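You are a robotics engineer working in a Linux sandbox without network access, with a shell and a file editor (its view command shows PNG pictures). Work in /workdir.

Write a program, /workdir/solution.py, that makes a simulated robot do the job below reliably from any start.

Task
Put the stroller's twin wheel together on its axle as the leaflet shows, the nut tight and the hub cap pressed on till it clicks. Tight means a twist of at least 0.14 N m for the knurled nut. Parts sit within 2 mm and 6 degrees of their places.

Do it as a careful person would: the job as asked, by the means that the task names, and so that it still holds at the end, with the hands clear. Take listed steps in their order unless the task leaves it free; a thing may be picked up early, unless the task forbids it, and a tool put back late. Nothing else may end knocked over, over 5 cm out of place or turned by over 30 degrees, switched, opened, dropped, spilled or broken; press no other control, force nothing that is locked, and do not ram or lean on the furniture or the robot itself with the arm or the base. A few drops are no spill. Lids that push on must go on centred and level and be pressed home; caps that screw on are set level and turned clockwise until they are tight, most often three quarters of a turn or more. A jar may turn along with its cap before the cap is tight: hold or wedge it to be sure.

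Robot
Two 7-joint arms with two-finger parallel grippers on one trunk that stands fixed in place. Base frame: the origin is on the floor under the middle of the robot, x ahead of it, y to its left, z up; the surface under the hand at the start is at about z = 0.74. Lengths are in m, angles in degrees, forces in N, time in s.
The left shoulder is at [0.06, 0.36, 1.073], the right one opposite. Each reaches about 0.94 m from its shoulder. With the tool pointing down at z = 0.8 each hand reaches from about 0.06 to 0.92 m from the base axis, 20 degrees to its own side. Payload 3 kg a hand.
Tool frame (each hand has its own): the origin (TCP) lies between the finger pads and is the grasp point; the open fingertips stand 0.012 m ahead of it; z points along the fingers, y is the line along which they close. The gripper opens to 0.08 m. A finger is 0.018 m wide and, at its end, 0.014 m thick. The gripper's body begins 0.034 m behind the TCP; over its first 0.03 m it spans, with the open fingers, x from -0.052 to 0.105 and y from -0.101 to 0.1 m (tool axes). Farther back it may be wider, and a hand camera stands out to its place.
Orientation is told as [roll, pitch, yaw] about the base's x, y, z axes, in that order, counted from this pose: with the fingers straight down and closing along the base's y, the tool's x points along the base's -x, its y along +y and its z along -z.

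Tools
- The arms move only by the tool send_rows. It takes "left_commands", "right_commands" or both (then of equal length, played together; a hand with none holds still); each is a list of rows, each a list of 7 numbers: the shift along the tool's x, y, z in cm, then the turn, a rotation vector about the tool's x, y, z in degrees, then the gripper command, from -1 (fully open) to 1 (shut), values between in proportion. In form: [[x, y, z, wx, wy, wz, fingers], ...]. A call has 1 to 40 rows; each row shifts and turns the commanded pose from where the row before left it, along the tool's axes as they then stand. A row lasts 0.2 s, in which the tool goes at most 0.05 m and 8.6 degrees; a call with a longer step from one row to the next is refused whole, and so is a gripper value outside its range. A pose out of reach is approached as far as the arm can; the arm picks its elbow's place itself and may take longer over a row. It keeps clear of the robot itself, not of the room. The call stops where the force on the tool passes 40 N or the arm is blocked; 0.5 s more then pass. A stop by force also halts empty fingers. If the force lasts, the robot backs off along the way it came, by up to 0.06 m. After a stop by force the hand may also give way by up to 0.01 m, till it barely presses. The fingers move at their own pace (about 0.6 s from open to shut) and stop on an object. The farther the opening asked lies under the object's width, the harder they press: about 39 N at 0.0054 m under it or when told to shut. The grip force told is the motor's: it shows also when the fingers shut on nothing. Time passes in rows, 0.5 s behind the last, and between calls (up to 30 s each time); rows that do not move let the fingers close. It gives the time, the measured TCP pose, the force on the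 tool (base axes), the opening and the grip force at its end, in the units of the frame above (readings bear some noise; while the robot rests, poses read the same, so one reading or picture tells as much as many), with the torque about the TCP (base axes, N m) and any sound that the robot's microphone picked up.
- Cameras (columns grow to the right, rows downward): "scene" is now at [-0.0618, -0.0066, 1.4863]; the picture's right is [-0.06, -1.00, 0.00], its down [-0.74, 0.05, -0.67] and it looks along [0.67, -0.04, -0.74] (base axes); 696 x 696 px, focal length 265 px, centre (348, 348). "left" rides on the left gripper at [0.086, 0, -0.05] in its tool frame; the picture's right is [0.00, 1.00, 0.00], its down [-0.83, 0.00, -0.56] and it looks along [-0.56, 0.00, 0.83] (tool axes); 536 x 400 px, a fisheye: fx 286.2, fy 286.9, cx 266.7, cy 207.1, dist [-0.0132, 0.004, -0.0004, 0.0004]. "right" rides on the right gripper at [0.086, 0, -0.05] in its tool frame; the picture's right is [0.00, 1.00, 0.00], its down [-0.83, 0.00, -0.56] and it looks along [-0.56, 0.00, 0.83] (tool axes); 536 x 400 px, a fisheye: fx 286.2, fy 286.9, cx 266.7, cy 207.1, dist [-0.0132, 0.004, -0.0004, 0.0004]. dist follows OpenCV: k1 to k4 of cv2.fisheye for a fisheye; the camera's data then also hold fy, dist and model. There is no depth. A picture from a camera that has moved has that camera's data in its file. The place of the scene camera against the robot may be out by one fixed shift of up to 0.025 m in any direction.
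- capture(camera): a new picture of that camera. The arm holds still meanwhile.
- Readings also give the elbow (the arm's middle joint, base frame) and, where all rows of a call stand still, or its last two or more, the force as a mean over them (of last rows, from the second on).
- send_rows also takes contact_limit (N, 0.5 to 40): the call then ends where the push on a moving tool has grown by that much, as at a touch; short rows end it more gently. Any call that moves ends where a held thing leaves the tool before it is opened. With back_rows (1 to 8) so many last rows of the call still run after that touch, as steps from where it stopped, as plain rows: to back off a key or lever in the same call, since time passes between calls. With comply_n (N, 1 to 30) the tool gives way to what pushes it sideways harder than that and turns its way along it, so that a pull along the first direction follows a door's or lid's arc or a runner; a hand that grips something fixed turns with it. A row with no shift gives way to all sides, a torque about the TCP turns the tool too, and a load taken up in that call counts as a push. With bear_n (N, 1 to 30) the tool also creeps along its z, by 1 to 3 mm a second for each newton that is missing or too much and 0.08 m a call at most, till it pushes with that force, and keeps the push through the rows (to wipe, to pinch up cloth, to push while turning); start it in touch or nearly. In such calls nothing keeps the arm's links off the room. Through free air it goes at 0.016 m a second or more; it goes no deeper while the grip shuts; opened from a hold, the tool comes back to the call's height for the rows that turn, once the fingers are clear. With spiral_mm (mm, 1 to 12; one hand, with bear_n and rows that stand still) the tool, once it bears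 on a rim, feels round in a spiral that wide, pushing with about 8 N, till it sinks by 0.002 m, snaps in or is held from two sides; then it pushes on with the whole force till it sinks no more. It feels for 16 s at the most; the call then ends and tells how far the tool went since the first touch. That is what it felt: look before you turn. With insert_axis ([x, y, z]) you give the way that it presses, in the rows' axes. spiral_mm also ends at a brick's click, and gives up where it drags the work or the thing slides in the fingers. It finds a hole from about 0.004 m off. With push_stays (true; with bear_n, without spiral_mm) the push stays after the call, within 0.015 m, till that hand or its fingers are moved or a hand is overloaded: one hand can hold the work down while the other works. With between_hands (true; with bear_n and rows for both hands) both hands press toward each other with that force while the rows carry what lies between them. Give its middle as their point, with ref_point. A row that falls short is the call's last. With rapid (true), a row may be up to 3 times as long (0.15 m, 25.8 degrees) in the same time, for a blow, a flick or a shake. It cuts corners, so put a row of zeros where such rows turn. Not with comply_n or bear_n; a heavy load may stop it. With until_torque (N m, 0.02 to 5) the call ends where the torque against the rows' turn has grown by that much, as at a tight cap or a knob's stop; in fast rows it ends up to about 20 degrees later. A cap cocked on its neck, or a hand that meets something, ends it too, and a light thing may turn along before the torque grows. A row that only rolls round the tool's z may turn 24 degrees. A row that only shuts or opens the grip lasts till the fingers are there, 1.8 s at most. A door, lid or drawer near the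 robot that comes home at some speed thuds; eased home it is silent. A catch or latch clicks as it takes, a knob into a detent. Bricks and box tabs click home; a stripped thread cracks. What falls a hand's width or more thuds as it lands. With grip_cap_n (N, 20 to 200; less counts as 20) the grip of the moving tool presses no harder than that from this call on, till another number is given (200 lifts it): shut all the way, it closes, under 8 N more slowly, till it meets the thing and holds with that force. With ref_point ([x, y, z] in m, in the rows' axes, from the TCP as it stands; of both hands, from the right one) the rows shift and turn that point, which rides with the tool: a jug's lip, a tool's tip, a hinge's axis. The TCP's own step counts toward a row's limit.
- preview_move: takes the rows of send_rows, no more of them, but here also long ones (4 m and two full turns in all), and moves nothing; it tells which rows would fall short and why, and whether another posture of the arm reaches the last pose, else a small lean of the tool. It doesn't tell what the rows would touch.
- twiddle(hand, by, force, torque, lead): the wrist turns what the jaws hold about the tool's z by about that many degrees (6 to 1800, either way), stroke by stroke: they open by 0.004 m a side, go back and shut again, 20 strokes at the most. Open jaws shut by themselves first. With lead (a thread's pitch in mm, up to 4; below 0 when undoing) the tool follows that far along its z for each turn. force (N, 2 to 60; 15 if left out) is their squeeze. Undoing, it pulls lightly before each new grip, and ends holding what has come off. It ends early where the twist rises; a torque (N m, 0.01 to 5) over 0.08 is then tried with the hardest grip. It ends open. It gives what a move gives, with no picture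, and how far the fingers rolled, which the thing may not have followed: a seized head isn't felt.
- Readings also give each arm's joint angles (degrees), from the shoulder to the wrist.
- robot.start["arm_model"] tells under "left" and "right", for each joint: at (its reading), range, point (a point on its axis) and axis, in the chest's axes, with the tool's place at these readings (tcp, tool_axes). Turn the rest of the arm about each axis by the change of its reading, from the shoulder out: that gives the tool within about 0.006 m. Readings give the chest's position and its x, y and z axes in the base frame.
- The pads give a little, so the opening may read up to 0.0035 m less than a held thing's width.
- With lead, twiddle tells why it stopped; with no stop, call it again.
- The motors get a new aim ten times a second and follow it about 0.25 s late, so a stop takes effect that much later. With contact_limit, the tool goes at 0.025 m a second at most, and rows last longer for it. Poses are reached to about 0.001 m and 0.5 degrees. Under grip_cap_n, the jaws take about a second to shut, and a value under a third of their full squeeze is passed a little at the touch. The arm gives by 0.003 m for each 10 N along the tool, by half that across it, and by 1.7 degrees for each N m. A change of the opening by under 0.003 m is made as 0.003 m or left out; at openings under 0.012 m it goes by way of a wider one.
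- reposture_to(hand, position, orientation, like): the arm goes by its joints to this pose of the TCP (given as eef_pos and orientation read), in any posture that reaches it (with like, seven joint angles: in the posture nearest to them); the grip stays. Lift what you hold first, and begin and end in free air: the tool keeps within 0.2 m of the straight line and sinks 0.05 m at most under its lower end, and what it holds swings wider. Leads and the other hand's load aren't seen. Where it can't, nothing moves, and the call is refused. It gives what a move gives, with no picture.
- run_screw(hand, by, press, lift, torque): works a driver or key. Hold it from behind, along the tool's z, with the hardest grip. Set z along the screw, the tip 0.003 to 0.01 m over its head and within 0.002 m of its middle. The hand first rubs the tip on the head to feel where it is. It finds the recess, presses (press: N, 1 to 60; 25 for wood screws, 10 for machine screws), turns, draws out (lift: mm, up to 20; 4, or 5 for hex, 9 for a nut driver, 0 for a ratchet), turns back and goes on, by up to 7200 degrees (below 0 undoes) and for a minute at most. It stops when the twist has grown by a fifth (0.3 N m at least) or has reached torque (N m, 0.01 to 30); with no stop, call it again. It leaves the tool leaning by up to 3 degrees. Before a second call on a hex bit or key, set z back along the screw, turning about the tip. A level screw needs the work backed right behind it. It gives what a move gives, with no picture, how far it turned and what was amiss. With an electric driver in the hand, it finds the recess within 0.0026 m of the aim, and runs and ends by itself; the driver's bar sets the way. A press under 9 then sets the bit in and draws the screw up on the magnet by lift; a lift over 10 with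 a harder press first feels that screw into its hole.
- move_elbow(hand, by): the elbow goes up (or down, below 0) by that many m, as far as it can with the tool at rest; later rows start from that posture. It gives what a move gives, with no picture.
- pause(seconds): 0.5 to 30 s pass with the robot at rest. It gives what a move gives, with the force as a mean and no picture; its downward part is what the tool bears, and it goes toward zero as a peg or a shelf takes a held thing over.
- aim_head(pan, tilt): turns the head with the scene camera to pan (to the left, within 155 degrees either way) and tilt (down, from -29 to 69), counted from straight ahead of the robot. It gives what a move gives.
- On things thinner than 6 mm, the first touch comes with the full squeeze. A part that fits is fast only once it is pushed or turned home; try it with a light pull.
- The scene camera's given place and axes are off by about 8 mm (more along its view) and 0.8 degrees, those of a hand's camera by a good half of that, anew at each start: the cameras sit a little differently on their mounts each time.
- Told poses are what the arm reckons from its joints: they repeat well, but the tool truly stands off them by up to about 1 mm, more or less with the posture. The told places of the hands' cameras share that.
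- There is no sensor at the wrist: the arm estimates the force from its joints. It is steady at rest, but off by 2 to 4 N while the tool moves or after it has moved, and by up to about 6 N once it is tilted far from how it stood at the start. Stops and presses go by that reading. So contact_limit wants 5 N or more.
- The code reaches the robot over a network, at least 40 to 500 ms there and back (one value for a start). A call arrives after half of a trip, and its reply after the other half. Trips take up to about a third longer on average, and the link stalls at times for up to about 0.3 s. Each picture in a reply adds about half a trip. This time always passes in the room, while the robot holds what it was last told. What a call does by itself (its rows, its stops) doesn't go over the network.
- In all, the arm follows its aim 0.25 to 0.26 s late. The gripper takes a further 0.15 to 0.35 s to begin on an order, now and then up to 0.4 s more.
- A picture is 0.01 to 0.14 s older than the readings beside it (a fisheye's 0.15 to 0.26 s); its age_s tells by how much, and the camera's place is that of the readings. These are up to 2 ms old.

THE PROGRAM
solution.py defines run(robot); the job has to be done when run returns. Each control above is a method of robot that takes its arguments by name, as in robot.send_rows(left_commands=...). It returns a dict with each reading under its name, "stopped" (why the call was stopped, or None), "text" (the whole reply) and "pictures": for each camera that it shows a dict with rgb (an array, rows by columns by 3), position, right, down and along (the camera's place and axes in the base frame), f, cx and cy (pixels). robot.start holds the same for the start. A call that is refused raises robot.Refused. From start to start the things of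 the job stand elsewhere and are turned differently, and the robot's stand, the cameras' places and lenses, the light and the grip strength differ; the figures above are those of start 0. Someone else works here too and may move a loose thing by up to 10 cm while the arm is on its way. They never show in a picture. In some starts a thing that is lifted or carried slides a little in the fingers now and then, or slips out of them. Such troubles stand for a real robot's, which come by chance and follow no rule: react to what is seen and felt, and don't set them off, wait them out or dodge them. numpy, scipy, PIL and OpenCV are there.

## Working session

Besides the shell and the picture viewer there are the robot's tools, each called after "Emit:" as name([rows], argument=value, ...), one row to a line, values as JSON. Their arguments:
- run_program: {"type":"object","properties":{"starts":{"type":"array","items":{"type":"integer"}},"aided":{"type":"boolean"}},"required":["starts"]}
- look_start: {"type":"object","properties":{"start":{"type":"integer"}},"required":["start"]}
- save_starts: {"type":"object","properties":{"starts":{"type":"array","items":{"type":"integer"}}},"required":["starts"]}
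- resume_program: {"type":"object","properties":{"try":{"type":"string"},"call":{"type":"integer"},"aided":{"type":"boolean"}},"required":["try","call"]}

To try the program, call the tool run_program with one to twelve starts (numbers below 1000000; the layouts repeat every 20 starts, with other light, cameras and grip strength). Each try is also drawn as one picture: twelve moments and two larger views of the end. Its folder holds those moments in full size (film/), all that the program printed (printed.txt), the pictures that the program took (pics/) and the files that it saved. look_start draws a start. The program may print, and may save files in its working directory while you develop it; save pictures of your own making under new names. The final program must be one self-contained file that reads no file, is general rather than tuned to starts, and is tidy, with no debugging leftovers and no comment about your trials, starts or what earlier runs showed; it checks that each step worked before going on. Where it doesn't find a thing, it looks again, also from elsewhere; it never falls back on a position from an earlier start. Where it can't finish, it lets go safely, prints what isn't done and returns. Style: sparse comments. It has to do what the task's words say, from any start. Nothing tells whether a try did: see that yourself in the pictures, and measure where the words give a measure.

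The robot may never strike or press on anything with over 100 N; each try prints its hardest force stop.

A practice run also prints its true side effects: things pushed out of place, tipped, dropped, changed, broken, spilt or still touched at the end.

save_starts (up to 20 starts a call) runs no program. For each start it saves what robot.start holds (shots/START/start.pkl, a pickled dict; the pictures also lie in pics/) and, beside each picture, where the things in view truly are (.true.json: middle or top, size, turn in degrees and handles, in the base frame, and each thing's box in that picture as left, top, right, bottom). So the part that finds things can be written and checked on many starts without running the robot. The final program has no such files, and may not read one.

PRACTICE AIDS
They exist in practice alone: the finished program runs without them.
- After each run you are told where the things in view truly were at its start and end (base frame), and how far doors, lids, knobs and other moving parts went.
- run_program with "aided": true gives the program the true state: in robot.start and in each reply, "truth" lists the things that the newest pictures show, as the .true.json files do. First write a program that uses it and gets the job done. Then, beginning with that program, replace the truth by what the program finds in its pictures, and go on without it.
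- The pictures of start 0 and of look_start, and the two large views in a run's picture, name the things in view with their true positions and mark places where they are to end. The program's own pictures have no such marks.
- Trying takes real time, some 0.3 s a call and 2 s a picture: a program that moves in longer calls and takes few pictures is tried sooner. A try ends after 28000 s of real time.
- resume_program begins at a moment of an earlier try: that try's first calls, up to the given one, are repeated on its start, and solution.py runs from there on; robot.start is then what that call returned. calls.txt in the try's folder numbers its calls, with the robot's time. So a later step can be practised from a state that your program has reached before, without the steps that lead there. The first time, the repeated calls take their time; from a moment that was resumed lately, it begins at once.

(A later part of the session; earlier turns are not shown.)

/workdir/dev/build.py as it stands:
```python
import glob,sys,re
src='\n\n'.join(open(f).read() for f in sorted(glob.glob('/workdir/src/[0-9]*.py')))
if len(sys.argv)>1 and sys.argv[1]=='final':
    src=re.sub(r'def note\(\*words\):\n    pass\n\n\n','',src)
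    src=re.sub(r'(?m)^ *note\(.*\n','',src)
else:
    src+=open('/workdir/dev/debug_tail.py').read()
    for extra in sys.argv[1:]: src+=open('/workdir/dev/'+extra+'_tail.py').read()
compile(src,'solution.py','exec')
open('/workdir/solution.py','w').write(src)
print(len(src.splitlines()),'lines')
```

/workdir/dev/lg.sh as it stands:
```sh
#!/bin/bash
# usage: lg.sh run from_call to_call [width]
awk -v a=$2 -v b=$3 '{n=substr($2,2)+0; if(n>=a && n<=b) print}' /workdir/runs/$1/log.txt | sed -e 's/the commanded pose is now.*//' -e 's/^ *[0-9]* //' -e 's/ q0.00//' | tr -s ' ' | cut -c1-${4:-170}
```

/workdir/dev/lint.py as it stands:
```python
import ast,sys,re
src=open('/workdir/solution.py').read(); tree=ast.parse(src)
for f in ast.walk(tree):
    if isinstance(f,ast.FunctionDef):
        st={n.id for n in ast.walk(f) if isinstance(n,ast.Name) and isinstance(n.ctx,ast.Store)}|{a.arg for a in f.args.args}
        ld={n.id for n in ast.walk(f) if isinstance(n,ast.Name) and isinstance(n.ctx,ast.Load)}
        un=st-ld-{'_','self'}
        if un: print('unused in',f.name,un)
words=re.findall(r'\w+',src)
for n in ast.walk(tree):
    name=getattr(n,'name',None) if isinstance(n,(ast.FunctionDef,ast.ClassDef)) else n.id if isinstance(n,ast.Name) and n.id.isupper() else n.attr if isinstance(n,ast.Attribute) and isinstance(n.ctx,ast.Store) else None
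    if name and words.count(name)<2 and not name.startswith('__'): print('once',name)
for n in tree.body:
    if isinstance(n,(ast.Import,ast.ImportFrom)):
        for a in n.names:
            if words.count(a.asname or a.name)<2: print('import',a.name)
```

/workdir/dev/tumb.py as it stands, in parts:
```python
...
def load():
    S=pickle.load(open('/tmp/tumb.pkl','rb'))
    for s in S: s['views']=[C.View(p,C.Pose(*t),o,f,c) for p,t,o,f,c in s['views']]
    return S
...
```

```bash
cd /workdir/dev; export OMP_NUM_THREADS=1; cat press.py; python3 - <<'E'
import pickle
for run in ('028_start308','028_start310'):
    log=pickle.load(open(f'/workdir/runs/{run}/tap.pkl','rb'))
    for n,(name,k,r) in enumerate(log):
        s=r.get('stopped') or ''
        if 'passed its limit' in s: print(run,n,name,{a:b for a,b in k.items() if 'commands' not in a},s[:300])
E
bash lg.sh 028_start310 0 75; bash lg.sh 028_start310 345 400
```

```text
import pickle,numpy as np,glob,sys
for f in sorted(glob.glob('/workdir/runs/%s_*/tap.pkl'%sys.argv[1])):
    log=pickle.load(open(f,'rb')); out=[]
    for n,(name,k,r) in enumerate(log):
        for key in r:
            if 'leant' in key: out.append('#%d %s'%(n,key[4:]))
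            if 'reach' in key and name!='move_elbow': out.append('#%d %s'%(n,r[key]))
    last=[r for _,_,r in log if 'time_s' in r][-1]
    ey=[max(abs(r[h+'_elbow'][1]) for _,_,r in log if h+'_elbow' in r) for h in('left','right')]
    print(f.split('/')[3],'elbow y %.3f %.3f'%tuple(ey),last.get('hardest press of base, trunk or arm so far'),last.get('stops so far'),out[:5])
028_start308 369 send_rows {'bear_n': 7, 'spiral_mm': 2, 'insert_axis': [0.008726535498373936, 0.0017452619091421193, 0.9999604000354533]} stopped in row 2 (left hand): the force on the tool passed its limit at 40 N (the readings are from after the stop); the commanded pose is now the measured one
028_start310 198 send_rows {'bear_n': 7, 'spiral_mm': 3, 'insert_axis': [0.13225639025712244, 0.0, 0.9912155402515415]} stopped in row 2 (left hand): the force on the tool passed its limit at 40 N (the readings are from after the stop); the commanded pose is now the measured one
028_start310 365 send_rows {} stopped in row 1 (left hand): the force on the tool passed its limit at 40 N (the readings are from after the stop); the commanded pose is now the measured one
#25 p5 rods [0.12 0.76 0. ]
#30 p6 posture [ 31. 23. 3. 104. -2. 53. -7.] [ 0.2 0.2 -0.1]
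#40 p9 posture [ 40. 20. 2. 104. -1. 56. -80.] [-0.2 0.3 0. ]
#45 p11 calibrate left [-12.8 20.5 -34.8] [-1.31 4.37 -3.2 ] share 0.03 [wheel 0.543,-0.064,0.8143 t22 err 85.1,-28.4,17.3 T0]
#45 p11 SETBACK the left camera's views of the axle wheel do not agree
#51 p11 posture [ 25. -3. 4. 138. 0. 44. 29.] [ 0. -0.4 0. ]
#71 p17 rods [0.12 0.73 0. ]
#346 p68 inspect [brack 0.475,0.185,0.7595 t18 q0.62 err 1.0,-2.4,1.5 T7]
#346 p68 ROOM
#352 p70 inspect [brack 0.475,0.185,0.7584 t16 q0.64 err 1.3,-1.7,0.4 T7]
#352 p70 grip left [-190. 35. -14.] open 0.056 firm 0 gr 0 cost 31.4 [brack 0.475,0.185,0.7584 t16 q0.80 err 1.3,-1.7,0.4 T7]
#355 p70 posture [ 16. 2. 16. 142. -35. 47. -74.] [-0.4 -0.3 0. ]
#359 p71 pregrasp [-0.35 -0.47 0. ] share 0.64
#365 p71 !! stopped in row 1 (left hand): the force on the tool passed its limit at 40 N (the readings are from after the stop); 
#366 p71 SETBACK the fingers closed to 6 mm on the leg bracket
#369 p71 posture [ 41. 7. -5. 135. -34. 48. -78.] [ 0.6 0.3 -0.3]
#376 p73 axle left moved [0.27 0.06] share 0.98 [0.98 0.98]
#378 p73 posture [ 23. 4. -5. 138. 0. 37. -5.] [-0. 0.1 -0.6]
#383 p75 inspect [brack 0.468,0.206,0.7578 t5 q0.56 err -0.8,-2.5,1.8 T0]
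#383 p75 grip left [-132. -9. 0.] open 0.056 firm 0 gr 0 cost 12.9 [brack 0.468,0.206,0.7578 t5 q0.80 err -0.8,-2.5,1.8 T0]
#388 p76 pregrasp [ 0.39 0.32 -0. ] share 0.62
#398 p76 took 0.0373 [brack 0.469,0.208,0.7761 t1 err -0.2,-0.9,20.1 T0]
```

```bash
cd /workdir; ls; wc -l src/*.py; python3 dev/build.py final; python3 dev/lint.py; wc solution.py
```

```text
dev
pics
runs
shots
solution.py
src
src_old
start0
  401 src/10_vision.py
  343 src/20_find.py
  195 src/30_bench.py
  227 src/40_arm.py
  126 src/50_plan.py
  569 src/60_job.py
 1861 total
1837 lines
 1837 10786 86776 solution.py
```

```bash
cd /workdir; cat dev/lint.py; awk 'length>120{print FILENAME": "FNR": "length}' solution.py; sed -n 1,420p solution.py
```

```text
import ast,sys,re
src=open('/workdir/solution.py').read(); tree=ast.parse(src)
for f in ast.walk(tree):
    if isinstance(f,ast.FunctionDef):
        st={n.id for n in ast.walk(f) if isinstance(n,ast.Name) and isinstance(n.ctx,ast.Store)}|{a.arg for a in f.args.args}
        ld={n.id for n in ast.walk(f) if isinstance(n,ast.Name) and isinstance(n.ctx,ast.Load)}
        un=st-ld-{'_','self'}
        if un: print('unused in',f.name,un)
words=re.findall(r'\w+',src)
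for n in ast.walk(tree):
    name=getattr(n,'name',None) if isinstance(n,(ast.FunctionDef,ast.ClassDef)) else n.id if isinstance(n,ast.Name) and n.id.isupper() else n.attr if isinstance(n,ast.Attribute) and isinstance(n.ctx,ast.Store) else None
    if name and words.count(name)<2 and not name.startswith('__'): print('once',name)
for n in tree.body:
    if isinstance(n,(ast.Import,ast.ImportFrom)):
        for a in n.names:
            if words.count(a.asname or a.name)<2: print('import',a.name)
solution.py: 238: 122
solution.py: 653: 126
solution.py: 782: 122
"""Puts the stroller's twin wheel together on its axle, in the order of the leaflet."""
from contextlib import suppress
from copy import copy
from dataclasses import dataclass, field, replace
from functools import cached_property
from itertools import product

import cv2
import numpy as np
from scipy.spatial.transform import Rotation

MM = 0.001
TABLE = 0.74
BOARD = 0.75
STAND = 0.758
UP = np.array([0.0, 0.0, 1.0])
TOOL_DOWN = np.diag([-1.0, 1.0, -1.0])
FINGERTIP = 12 * MM
SIDE = {"left": 1, "right": -1}


class Setback(Exception):
    """A step did not work out; it may be tried again."""


class Refusal(Setback):
    """The robot would not make a move."""


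def unit(v):
    return v / (np.linalg.norm(v, axis=-1, keepdims=True) + 1e-12)


def turn(rotvec):
    return Rotation.from_rotvec(rotvec).as_matrix()


def yaw_turn(degrees):
    return turn(np.radians(degrees) * UP)


def swing(a, b):
    """Rotation vector of the shortest turn from direction a to direction b."""
    normal = np.cross(a, b)
    return unit(normal) * np.arctan2(np.linalg.norm(normal), a @ b)


def angle(a, b):
    return np.degrees(np.linalg.norm(swing(a, b)))


def apart(a, b):
    return np.linalg.norm((np.asarray(a)[..., :2] - np.asarray(b)[..., :2]), axis=-1)


@dataclass
class Pose:
    p: np.ndarray
    R: np.ndarray = field(default_factory=lambda: np.eye(3))

    def __matmul__(self, other):
        return Pose(self.place(other.p), self.R @ other.R)

    def inverse(self):
        return Pose(-self.p @ self.R, self.R.T)

    def place(self, points):
        return points @ self.R.T + self.p

    def local(self, points):
        return (points - self.p) @ self.R

    def moved(self, step):
        return Pose(self.p + step[:3], turn(step[3:]) @ self.R)

    def shifted(self, shift):
        return Pose(self.p + shift, self.R)

    def step_from(self, other):
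        return np.r_[self.p - other.p, Rotation.from_matrix(self.R @ other.R.T).as_rotvec()]

    @property
    def axis(self):
        return self.R[:, 2]

    @property
    def tilt(self):
        return angle(self.axis, UP)


# ---------------------------------------------------------------- pictures

class View:
    """A fisheye picture of a hand camera, with the pose of the tool that took it."""

    def __init__(self, picture, tool, opening, mount_fix, cast=None):
        self.picture, self.tool, self.opening, self.cast = picture, tool, opening, cast
        self.rgb = np.asarray(picture["rgb"], np.float32)
        axes = np.array([picture["right"], picture["down"], picture["along"]]).T
        self.told = Pose(np.array(picture["position"], float), Rotation.from_matrix(axes).as_matrix())
        self.remount(mount_fix)

    def remount(self, fix):
        self.camera = self.told @ Pose(fix[:3], turn(fix[3:]))

    def in_hand(self):
        """The same view with the tool's frame for its world."""
        view = copy(self)
        view.camera, view.tool = self.tool.inverse() @ self.camera, Pose(np.zeros(3))
        return view

    def project(self, points):
        pic = self.picture
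        q = self.camera.local(points)
        r = np.hypot(q[..., 0], q[..., 1]) + 1e-12
        t = np.arctan2(r, q[..., 2])
        scale = t * np.polyval([*pic["dist"][::-1], 1.0], t * t) / r
        return np.stack([pic["f"] * scale * q[..., 0] + pic["cx"],
                         pic["fy"] * scale * q[..., 1] + pic["cy"]], -1)

    def sample(self, uv, image=None, method=cv2.INTER_CUBIC):
        uv = uv.astype(np.float32)
        return cv2.remap(self.rgb if image is None else image, uv[..., 0], uv[..., 1],
                         method, borderMode=cv2.BORDER_REPLICATE)

    @cached_property
    def slopes(self):
        """Colour gradients along columns and rows, as contrasts."""
        smooth = cv2.GaussianBlur(self.rgb, (0, 0), 0.9)
        level = cv2.GaussianBlur(smooth.mean(-1), (0, 0), 2.5)[..., None] + 25
        return [cv2.Sobel(smooth, cv2.CV_32F, *d) / 4 / level for d in ((1, 0), (0, 1))]

    def along_sight(self, point, z):
        """The point at height z that looks the same as the given one."""
        ray = point - self.camera.p
        return self.camera.p + ray * (z - self.camera.p[2]) / ray[2]

    def sees(self, points, margin=1 * MM):
        """Which points lie in the picture and are not hidden by the gripper."""
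        uv = self.project(points)
        rows, cols = self.rgb.shape[:2]
        seen = (np.abs(uv - [cols / 2, rows / 2]) < [cols / 2 - 3, rows / 2 - 3]).all(-1)
        seen &= np.hypot(uv[..., 0] - self.picture["cx"], uv[..., 1] - self.picture["cy"]) < 295
        eye = self.tool.local(self.camera.p)
        ray = self.tool.local(points) - eye
        seen &= ray[..., 2] > -0.40 * ray[..., 0]
        inward = 1 / np.where(np.abs(ray) < 1e-9, 1e-9, ray)
        half = self.opening / 2
        for side in (1, -1):
            for out0, out1, z0, z1 in ((0, 15, -10, 12), (9, 30, -34, -4)):
                low = np.array([-9 * MM - margin, side * (half + out0 * MM - margin), z0 * MM - margin])
                high = np.array([9 * MM + margin, side * (half + out1 * MM + margin), z1 * MM + margin])
                a, b = (low - eye) * inward, (high - eye) * inward
                enter, leave = np.minimum(a, b).max(-1), np.maximum(a, b).min(-1)
                seen &= (enter > leave) | (enter > 1) | (leave < 0)
        return seen


# ---------------------------------------------------------------- part models

ANY = (0.0, 0.0, 0.0)
BRIGHTER = (0.58, 0.58, 0.58)
DARKER = (-0.58, -0.58, -0.58)
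WARMER = (0.7, 0.0, -0.7)
COOLER = (-0.7, 0.0, 0.7)
BLUER = (-0.2, 0.0, 1.0)
LESS_RED = (-0.82, 0.41, 0.41)
NEAR, FAR = 1, -1


@dataclass
class Circle:
    """A circular edge (mm from the middle of the top face); tint is the colour change outward."""
    radius: float
    z: float = 0.0
    tint: tuple = ANY
    count: int = 48
    half: int = 0

    def points(self, eye):
        phi = (np.arange(self.count) + 0.5) * 2 * np.pi / self.count
        out = np.stack([np.cos(phi), np.sin(phi), 0 * phi], -1)
        at = (self.radius * out + self.z * UP) * MM
        sight = unit(eye - at)
        shown = self.half * (sight * out).sum(-1) > 0.1 if self.half else sight[:, 2] > 0.12
        return at[shown], np.cross(UP, out)[shown], out[shown]


@dataclass
class Wall:
    """The two outlines of a cylinder between two heights."""
    radius: float
    top: float
    bottom: float
    tint: tuple = ANY
    count: int = 8

    def points(self, eye):
        radius, away = self.radius * MM, np.hypot(eye[0], eye[1])
        if away < 1.2 * radius or away < 0.25 * np.linalg.norm(eye):
            return (np.zeros((0, 3)),) * 3
        phi = np.arctan2(eye[1], eye[0]) + np.repeat([1, -1], self.count) * np.arccos(radius / away)
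        out = np.stack([np.cos(phi), np.sin(phi), 0 * phi], -1)
        z = np.tile(np.linspace(self.top, self.bottom, self.count), 2)
        return radius * out + z[:, None] * MM * UP, np.tile(UP, (len(z), 1)), out


@dataclass(eq=False)
class Kind:
    """A kind of part, with its frame in the middle of its top face.

    The jaws take it across width and down to depth, under a handle that may stand up from that face.
    Seen from above, it has bands of colour (with their radii in mm and a weight) at the height bands_at.
    It shows other edges between the jaws, and others again if it can lie on its side.
    On the axle it is told by its mark: a circle of one colour, and the least share of its edges.
    """
    name: str
    radius: float
    height: float
    width: float
    depth: float
    bands: list
    edges: list
    held_edges: list = None
    lying_edges: list = None
    mark: tuple = None
    rests_on: float = BOARD
    handle: float = 0.0
    bands_at: float = 0.0

    @property
    def sweep(self):
        return PEDAL + 14 * MM if self is BRACKET else self.radius


def flank(radius, top, bottom):
    """The edges round the part of a cylinder's wall that is in view."""
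    return [Circle(radius, top, half=NEAR), Circle(radius, bottom, half=NEAR), Wall(radius, top - 1, bottom + 1, count=6)]


RIM = Circle(56, -1.5, BRIGHTER, count=96)
ROD = Wall(4, 85, 20, count=16)
MOUTH = [Circle(18.6, 0, BRIGHTER), Circle(22.5, 0, DARKER), Circle(21.4, -27.4, half=NEAR)]
TYRE = 57 * MM
PEDAL = 81 * MM

WHEEL = Kind("loose wheel", 70 * MM, 26 * MM, 34.5 * MM, 5.5 * MM,
             bands=[("dark", 51.5, 55, 0.5), ("pale", 58, 66, 0.5), ("pale", 30, 54, -0.5)],
             edges=[RIM], mark=("dark", 53.5, -1.5, 0.6))
AXLE = replace(WHEEL, name="axle wheel", width=8 * MM, depth=22 * MM, handle=88 * MM)
TWIN = replace(AXLE, name="twin wheel", depth=8 * MM, edges=[replace(RIM, z=73.5)], bands_at=75 * MM)
FASTENED = replace(TWIN, width=27 * MM, depth=10 * MM, handle=92 * MM)
RING = Kind("brake ring", 26 * MM, 8 * MM, 51 * MM, 6.5 * MM,
            bands=[("red", 6, 22, 1), ("red", 31, 36, -1)],
            edges=[Circle(21.1, 0, LESS_RED, count=60), Circle(4.3, -0.2, BRIGHTER, count=24)],
            mark=("red", 15, 0, 0.3))
WASHER = Kind("washer", 10.5 * MM, 3 * MM, 20 * MM, 6 * MM,
              bands=[("pale", 5.5, 9, 1), ("pale", 12, 15, -1), ("pale", 0, 2.5, -0.5), ("dark", 0, 2.5, -0.3)],
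              edges=[Circle(10.5, 0.2, DARKER), Circle(4.5, 0.2, BRIGHTER, count=24)],
              held_edges=[Circle(10.2, 0.3, half=FAR), Circle(10.3, -2.7, half=NEAR),
                          Circle(4.5, 0, half=NEAR, count=24), Circle(4.5, -2.4, half=FAR, count=24)],
              mark=("pale", 7.7, 0, 0.45), rests_on=STAND)
BEARING = Kind("bearing", 11 * MM, 7 * MM, 21 * MM, 8 * MM,
               bands=[("seal", 6.5, 9, 1.3), ("seal", 12, 16, -1), ("seal", 0, 4, -0.5)],
               edges=[Circle(9.3, 0.5, COOLER), Circle(6, 0.5, WARMER, count=32)],
               held_edges=[Circle(10.3, 0.1, half=FAR), Circle(10.65, -6.4, half=NEAR),
                           Circle(9.2, 0.35, COOLER), Circle(6.1, 0.3, WARMER, count=32)],
               lying_edges=flank(10.8, -0.3, -6.7), mark=("seal", 7.7, 0.4, 0.35), rests_on=STAND)
SPACER = Kind("spacer sleeve", 7 * MM, 22 * MM, 13 * MM, 18 * MM,
              bands=[("brass", 0, 6.5, 1), ("brass", 18, 24, -1), ("other", 18, 24, -0.4)], bands_at=-10 * MM,
              edges=[Circle(6.4, 0, BLUER, half=FAR, count=32), Circle(6.4, -21.5, BLUER, half=NEAR, count=32),
                     Wall(6.6, -3, -19, BLUER, count=10), Circle(4.1, -0.2, BRIGHTER, count=24)],
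              mark=("amber", 6.5, -7, 0.12))
SPACER.lying_edges = SPACER.edges
BRACKET = Kind("leg bracket", 19 * MM, 32 * MM, 37.5 * MM, 9 * MM,
               bands=[("red", 0, 9, 1), ("red", 22, 28, -1)], bands_at=-13 * MM,
               edges=[Circle(18.9, 0.4), Circle(11.15, 0, BRIGHTER), Circle(8, -5.5, count=24)],
               held_edges=[Circle(18.2, 0.7, half=FAR), Circle(18.8, -0.15, half=NEAR), Circle(11, -0.35, BRIGHTER),
                           Circle(7.1, -5.5, half=FAR, count=24), Wall(18.8, -14, -28)],
               mark=("grey", 15, 0, 0.3))
NUT = Kind("knurled nut", 14 * MM, 12 * MM, 27 * MM, 9 * MM,
           bands=[("grey", 6.5, 11.5, 0.7), ("dark", 0, 2.5, 0.2), ("grey", 19, 23, -0.5), ("other", 21, 27, -0.5)],
           edges=[Circle(13.55, 0), Circle(4.4, -0.3, BRIGHTER, count=24)],
           held_edges=[Circle(13.45, 0.3, half=FAR), Circle(13.75, -11.1, half=NEAR),
                       Circle(4.05, -0.5, BRIGHTER, count=24)],
           lying_edges=flank(13.7, -0.2, -11.8), mark=("grey", 12.3, 0, 0.45))
CAP = Kind("hub cap", 22 * MM, 29 * MM, 43 * MM, 14 * MM,
           bands=[("grey", 0, 18, 1), ("other", 35, 42, -1.2), ("dark", 0, 18, -2)], bands_at=-13 * MM,
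           edges=[Circle(21.4, -1.6, half=FAR), Circle(22.2, -29, half=NEAR), Wall(22.1, -5, -26, count=10)],
           lying_edges=flank(22.2, -0.5, -28.5), mark=("grey", 19, -1, 0.55))
PEG = Kind("peg", 4 * MM, 8 * MM, 0, 0, bands=[("wood", 0, 2.5, 1), ("wood", 11, 15, -1)], edges=[])

# The leaflet's order, with the height of each part's top over the hub of the axle wheel.
STEPS = [(RING, 8 * MM), (WASHER, 11 * MM), (BEARING, 18 * MM), (SPACER, 40 * MM), (BRACKET, 45 * MM),
         (BEARING, 47 * MM), (WASHER, 50 * MM), (WHEEL, 75 * MM), (WASHER, 78 * MM), (NUT, 92 * MM), (CAP, 98 * MM)]


# ---------------------------------------------------------------- fitting models to edges

class Trace:
    """The edges of a model that a view should show, and where it shows them."""

    def __init__(self, edges, pose, view):
        eye = pose.local(view.camera.p)
        parts = [e.points(eye) for e in edges]
        at, along, out = (np.concatenate([p[i] for p in parts]) for i in range(3))
        edge = np.concatenate([np.full(len(p[0]), i) for i, p in enumerate(parts)])
        seen = view.sees(pose.place(at))
        self.view, self.at, self.edge = view, at[seen], edge[seen]
        self.tint = np.array([e.tint for e in edges])[self.edge]
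        self.uv, ahead, outside = (view.project(pose.place(self.at + 1e-4 * d))
                                   for d in (0, along[seen], out[seen]))
        normal = unit(ahead - self.uv)[:, ::-1] * [1, -1]
        self.normal = normal * np.where((normal * (outside - self.uv)).sum(-1) < 0, -1, 1)[:, None]

    def strength(self, change):
        tint = self.tint[:, None, :]
        return np.where(tint.any(-1), (change * tint).sum(-1), np.linalg.norm(change, axis=-1))

    def sweep(self, pose, shifts):
        """How well the picture's gradients suit the model at each shift from the pose."""
        if len(self.at) < 12:
            return np.zeros(len(shifts))
        uv = self.view.project(pose.place(self.at)[:, None] + shifts)
        gx, gy = (self.view.sample(uv, g, cv2.INTER_LINEAR) for g in self.view.slopes)
        nx, ny = self.normal.T[:, :, None, None].astype(np.float32)
        excess = self.strength(gx * nx + gy * ny) - np.linalg.norm(gx * ny - gy * nx, axis=-1)
        return np.sqrt((excess / 0.4).clip(0, 1)).sum(0) / max(len(self.at), 40)

    def measure(self, reach):
        """Finds the edge along each normal; found holds the weights of the points."""
        self.target, self.found = self.uv, np.zeros(len(self.uv))
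        if not len(self.uv):
            return self
        steps = np.arange(-np.ceil(reach) - 1.5, np.ceil(reach) + 1.6, 0.5)
        line = self.uv[:, None] + steps[:, None] * self.normal[:, None]
        across = self.normal[:, None, ::-1] * [1, -1]
        colour = sum(self.view.sample(line + k * across) for k in (-1, 0, 1)) / 3
        size = self.strength(colour[:, 4:] - colour[:, :-4])
        contrast = size / (colour.mean((1, 2))[:, None] + 25)
        steps = steps[3:-3]
        before, here, after = size[:, :-2], size[:, 1:-1], size[:, 2:]
        merit = np.sqrt(contrast[:, 1:-1].clip(0, 1.5)) * np.exp(-0.5 * (steps / reach) ** 2)
        merit *= (here >= before) & (here > after)
        pick = np.arange(len(merit)), merit.argmax(1)
        shift = 0.25 * (before[pick] - after[pick]) / np.minimum(before[pick] - 2 * here[pick] + after[pick], -1e-6)
        self.target = self.uv + (steps[pick[1]] + shift.clip(-0.3, 0.3))[:, None] * self.normal
        self.found = (merit[pick] > 0) * ((contrast[:, 1:-1][pick] - 0.05) / 0.15).clip(0, 1)
        return self

    def misses(self, pose):
        return ((self.view.project(pose.place(self.at)) - self.target) * self.normal).sum(-1)

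    def weights(self, pose, limit):
        return self.found * (1 - (self.misses(pose) / limit) ** 2).clip(0) ** 2


def gauss_newton(residuals, x, steps=1):
    for _ in range(steps):
        r = residuals(x)
        jacobian = np.stack([(residuals(x + d) - r) / 1e-6 for d in 1e-6 * np.eye(len(x))], -1)
        x = x - np.linalg.lstsq(jacobian, r, rcond=None)[0]
    return x


def leeway(x, y, z, roll, pitch, yaw):
    """Spread of a pose, from mm and degrees."""
    return np.r_[np.array([x, y, z]) * MM, np.radians([roll, pitch, yaw])]


def fit(edges, views, pose, spread, expected=None, reaches=(3, 2, 1.5, 1.2)):
    """Draws a pose onto the edges in the views. Returns it and the share of edges found."""
    expected = expected or pose
    for reach in reaches:
        traces = [Trace(edges, pose, v).measure(reach) for v in views]
        for limit in (2.0 * reach, 1.0 * reach):
            roots = [np.sqrt(t.weights(pose, limit)) for t in traces]

            def residuals(step):
                tried = pose.moved(step)
                return np.concatenate([w * t.misses(tried) for w, t in zip(roots, traces)]
                                      + [tried.step_from(expected) / spread])

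            pose = pose.moved(gauss_newton(residuals, np.zeros(6)))
    agree = np.concatenate([t.weights(pose, 1.5) for t in traces])
    return pose, agree.sum() / max(len(agree), 24)


def lattice(spans, step):
    """Shifts on a regular grid, given in mm."""
    axes = [np.arange(-(s // step), s // step + 1) * step * MM for s in spans]
    return np.stack(np.meshgrid(*axes), -1).reshape(-1, 3)


def best_guesses(edges, view, guesses, shifts, keep):
    """Slides each guess to where it suits the view best, and keeps the best of them."""
    ranked = []
    for guess in guesses:
        scores = Trace(edges, guess, view).sweep(guess, shifts)
        ranked.append((scores.max(), guess.shifted(shifts[scores.argmax()])))
    return [pose for _, pose in sorted(ranked, key=lambda r: -r[0])[:keep]]


# ---------------------------------------------------------------- finding things by colour

def ramp(value, zero, one):
    return np.clip((value - zero) / (one - zero), 0, 1)


def tones(rgb):
    """Warmth, rosiness and lightness of colours."""
    r, g, b = np.moveaxis(np.log(rgb.clip(0) + 8), -1, 0)
    return np.stack([(r - b) / 2, r + b - 2 * g, (r + g + b) / 3], -1)


def colour_cast(views):
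    """A camera's tones of a neutral grey, taken from the blue board."""
    seen = np.concatenate([tones(v.rgb[:280:4, ::4]).reshape(-1, 3) for v in views])
    blue = seen[(seen[:, 0] < -0.07) & (seen[:, 2] > 4.0)]
    return np.median(blue, 0) + [0.20, 0.01, 0] if len(blue) > 200 else np.array([0.02, 0.02, 4.65])
```

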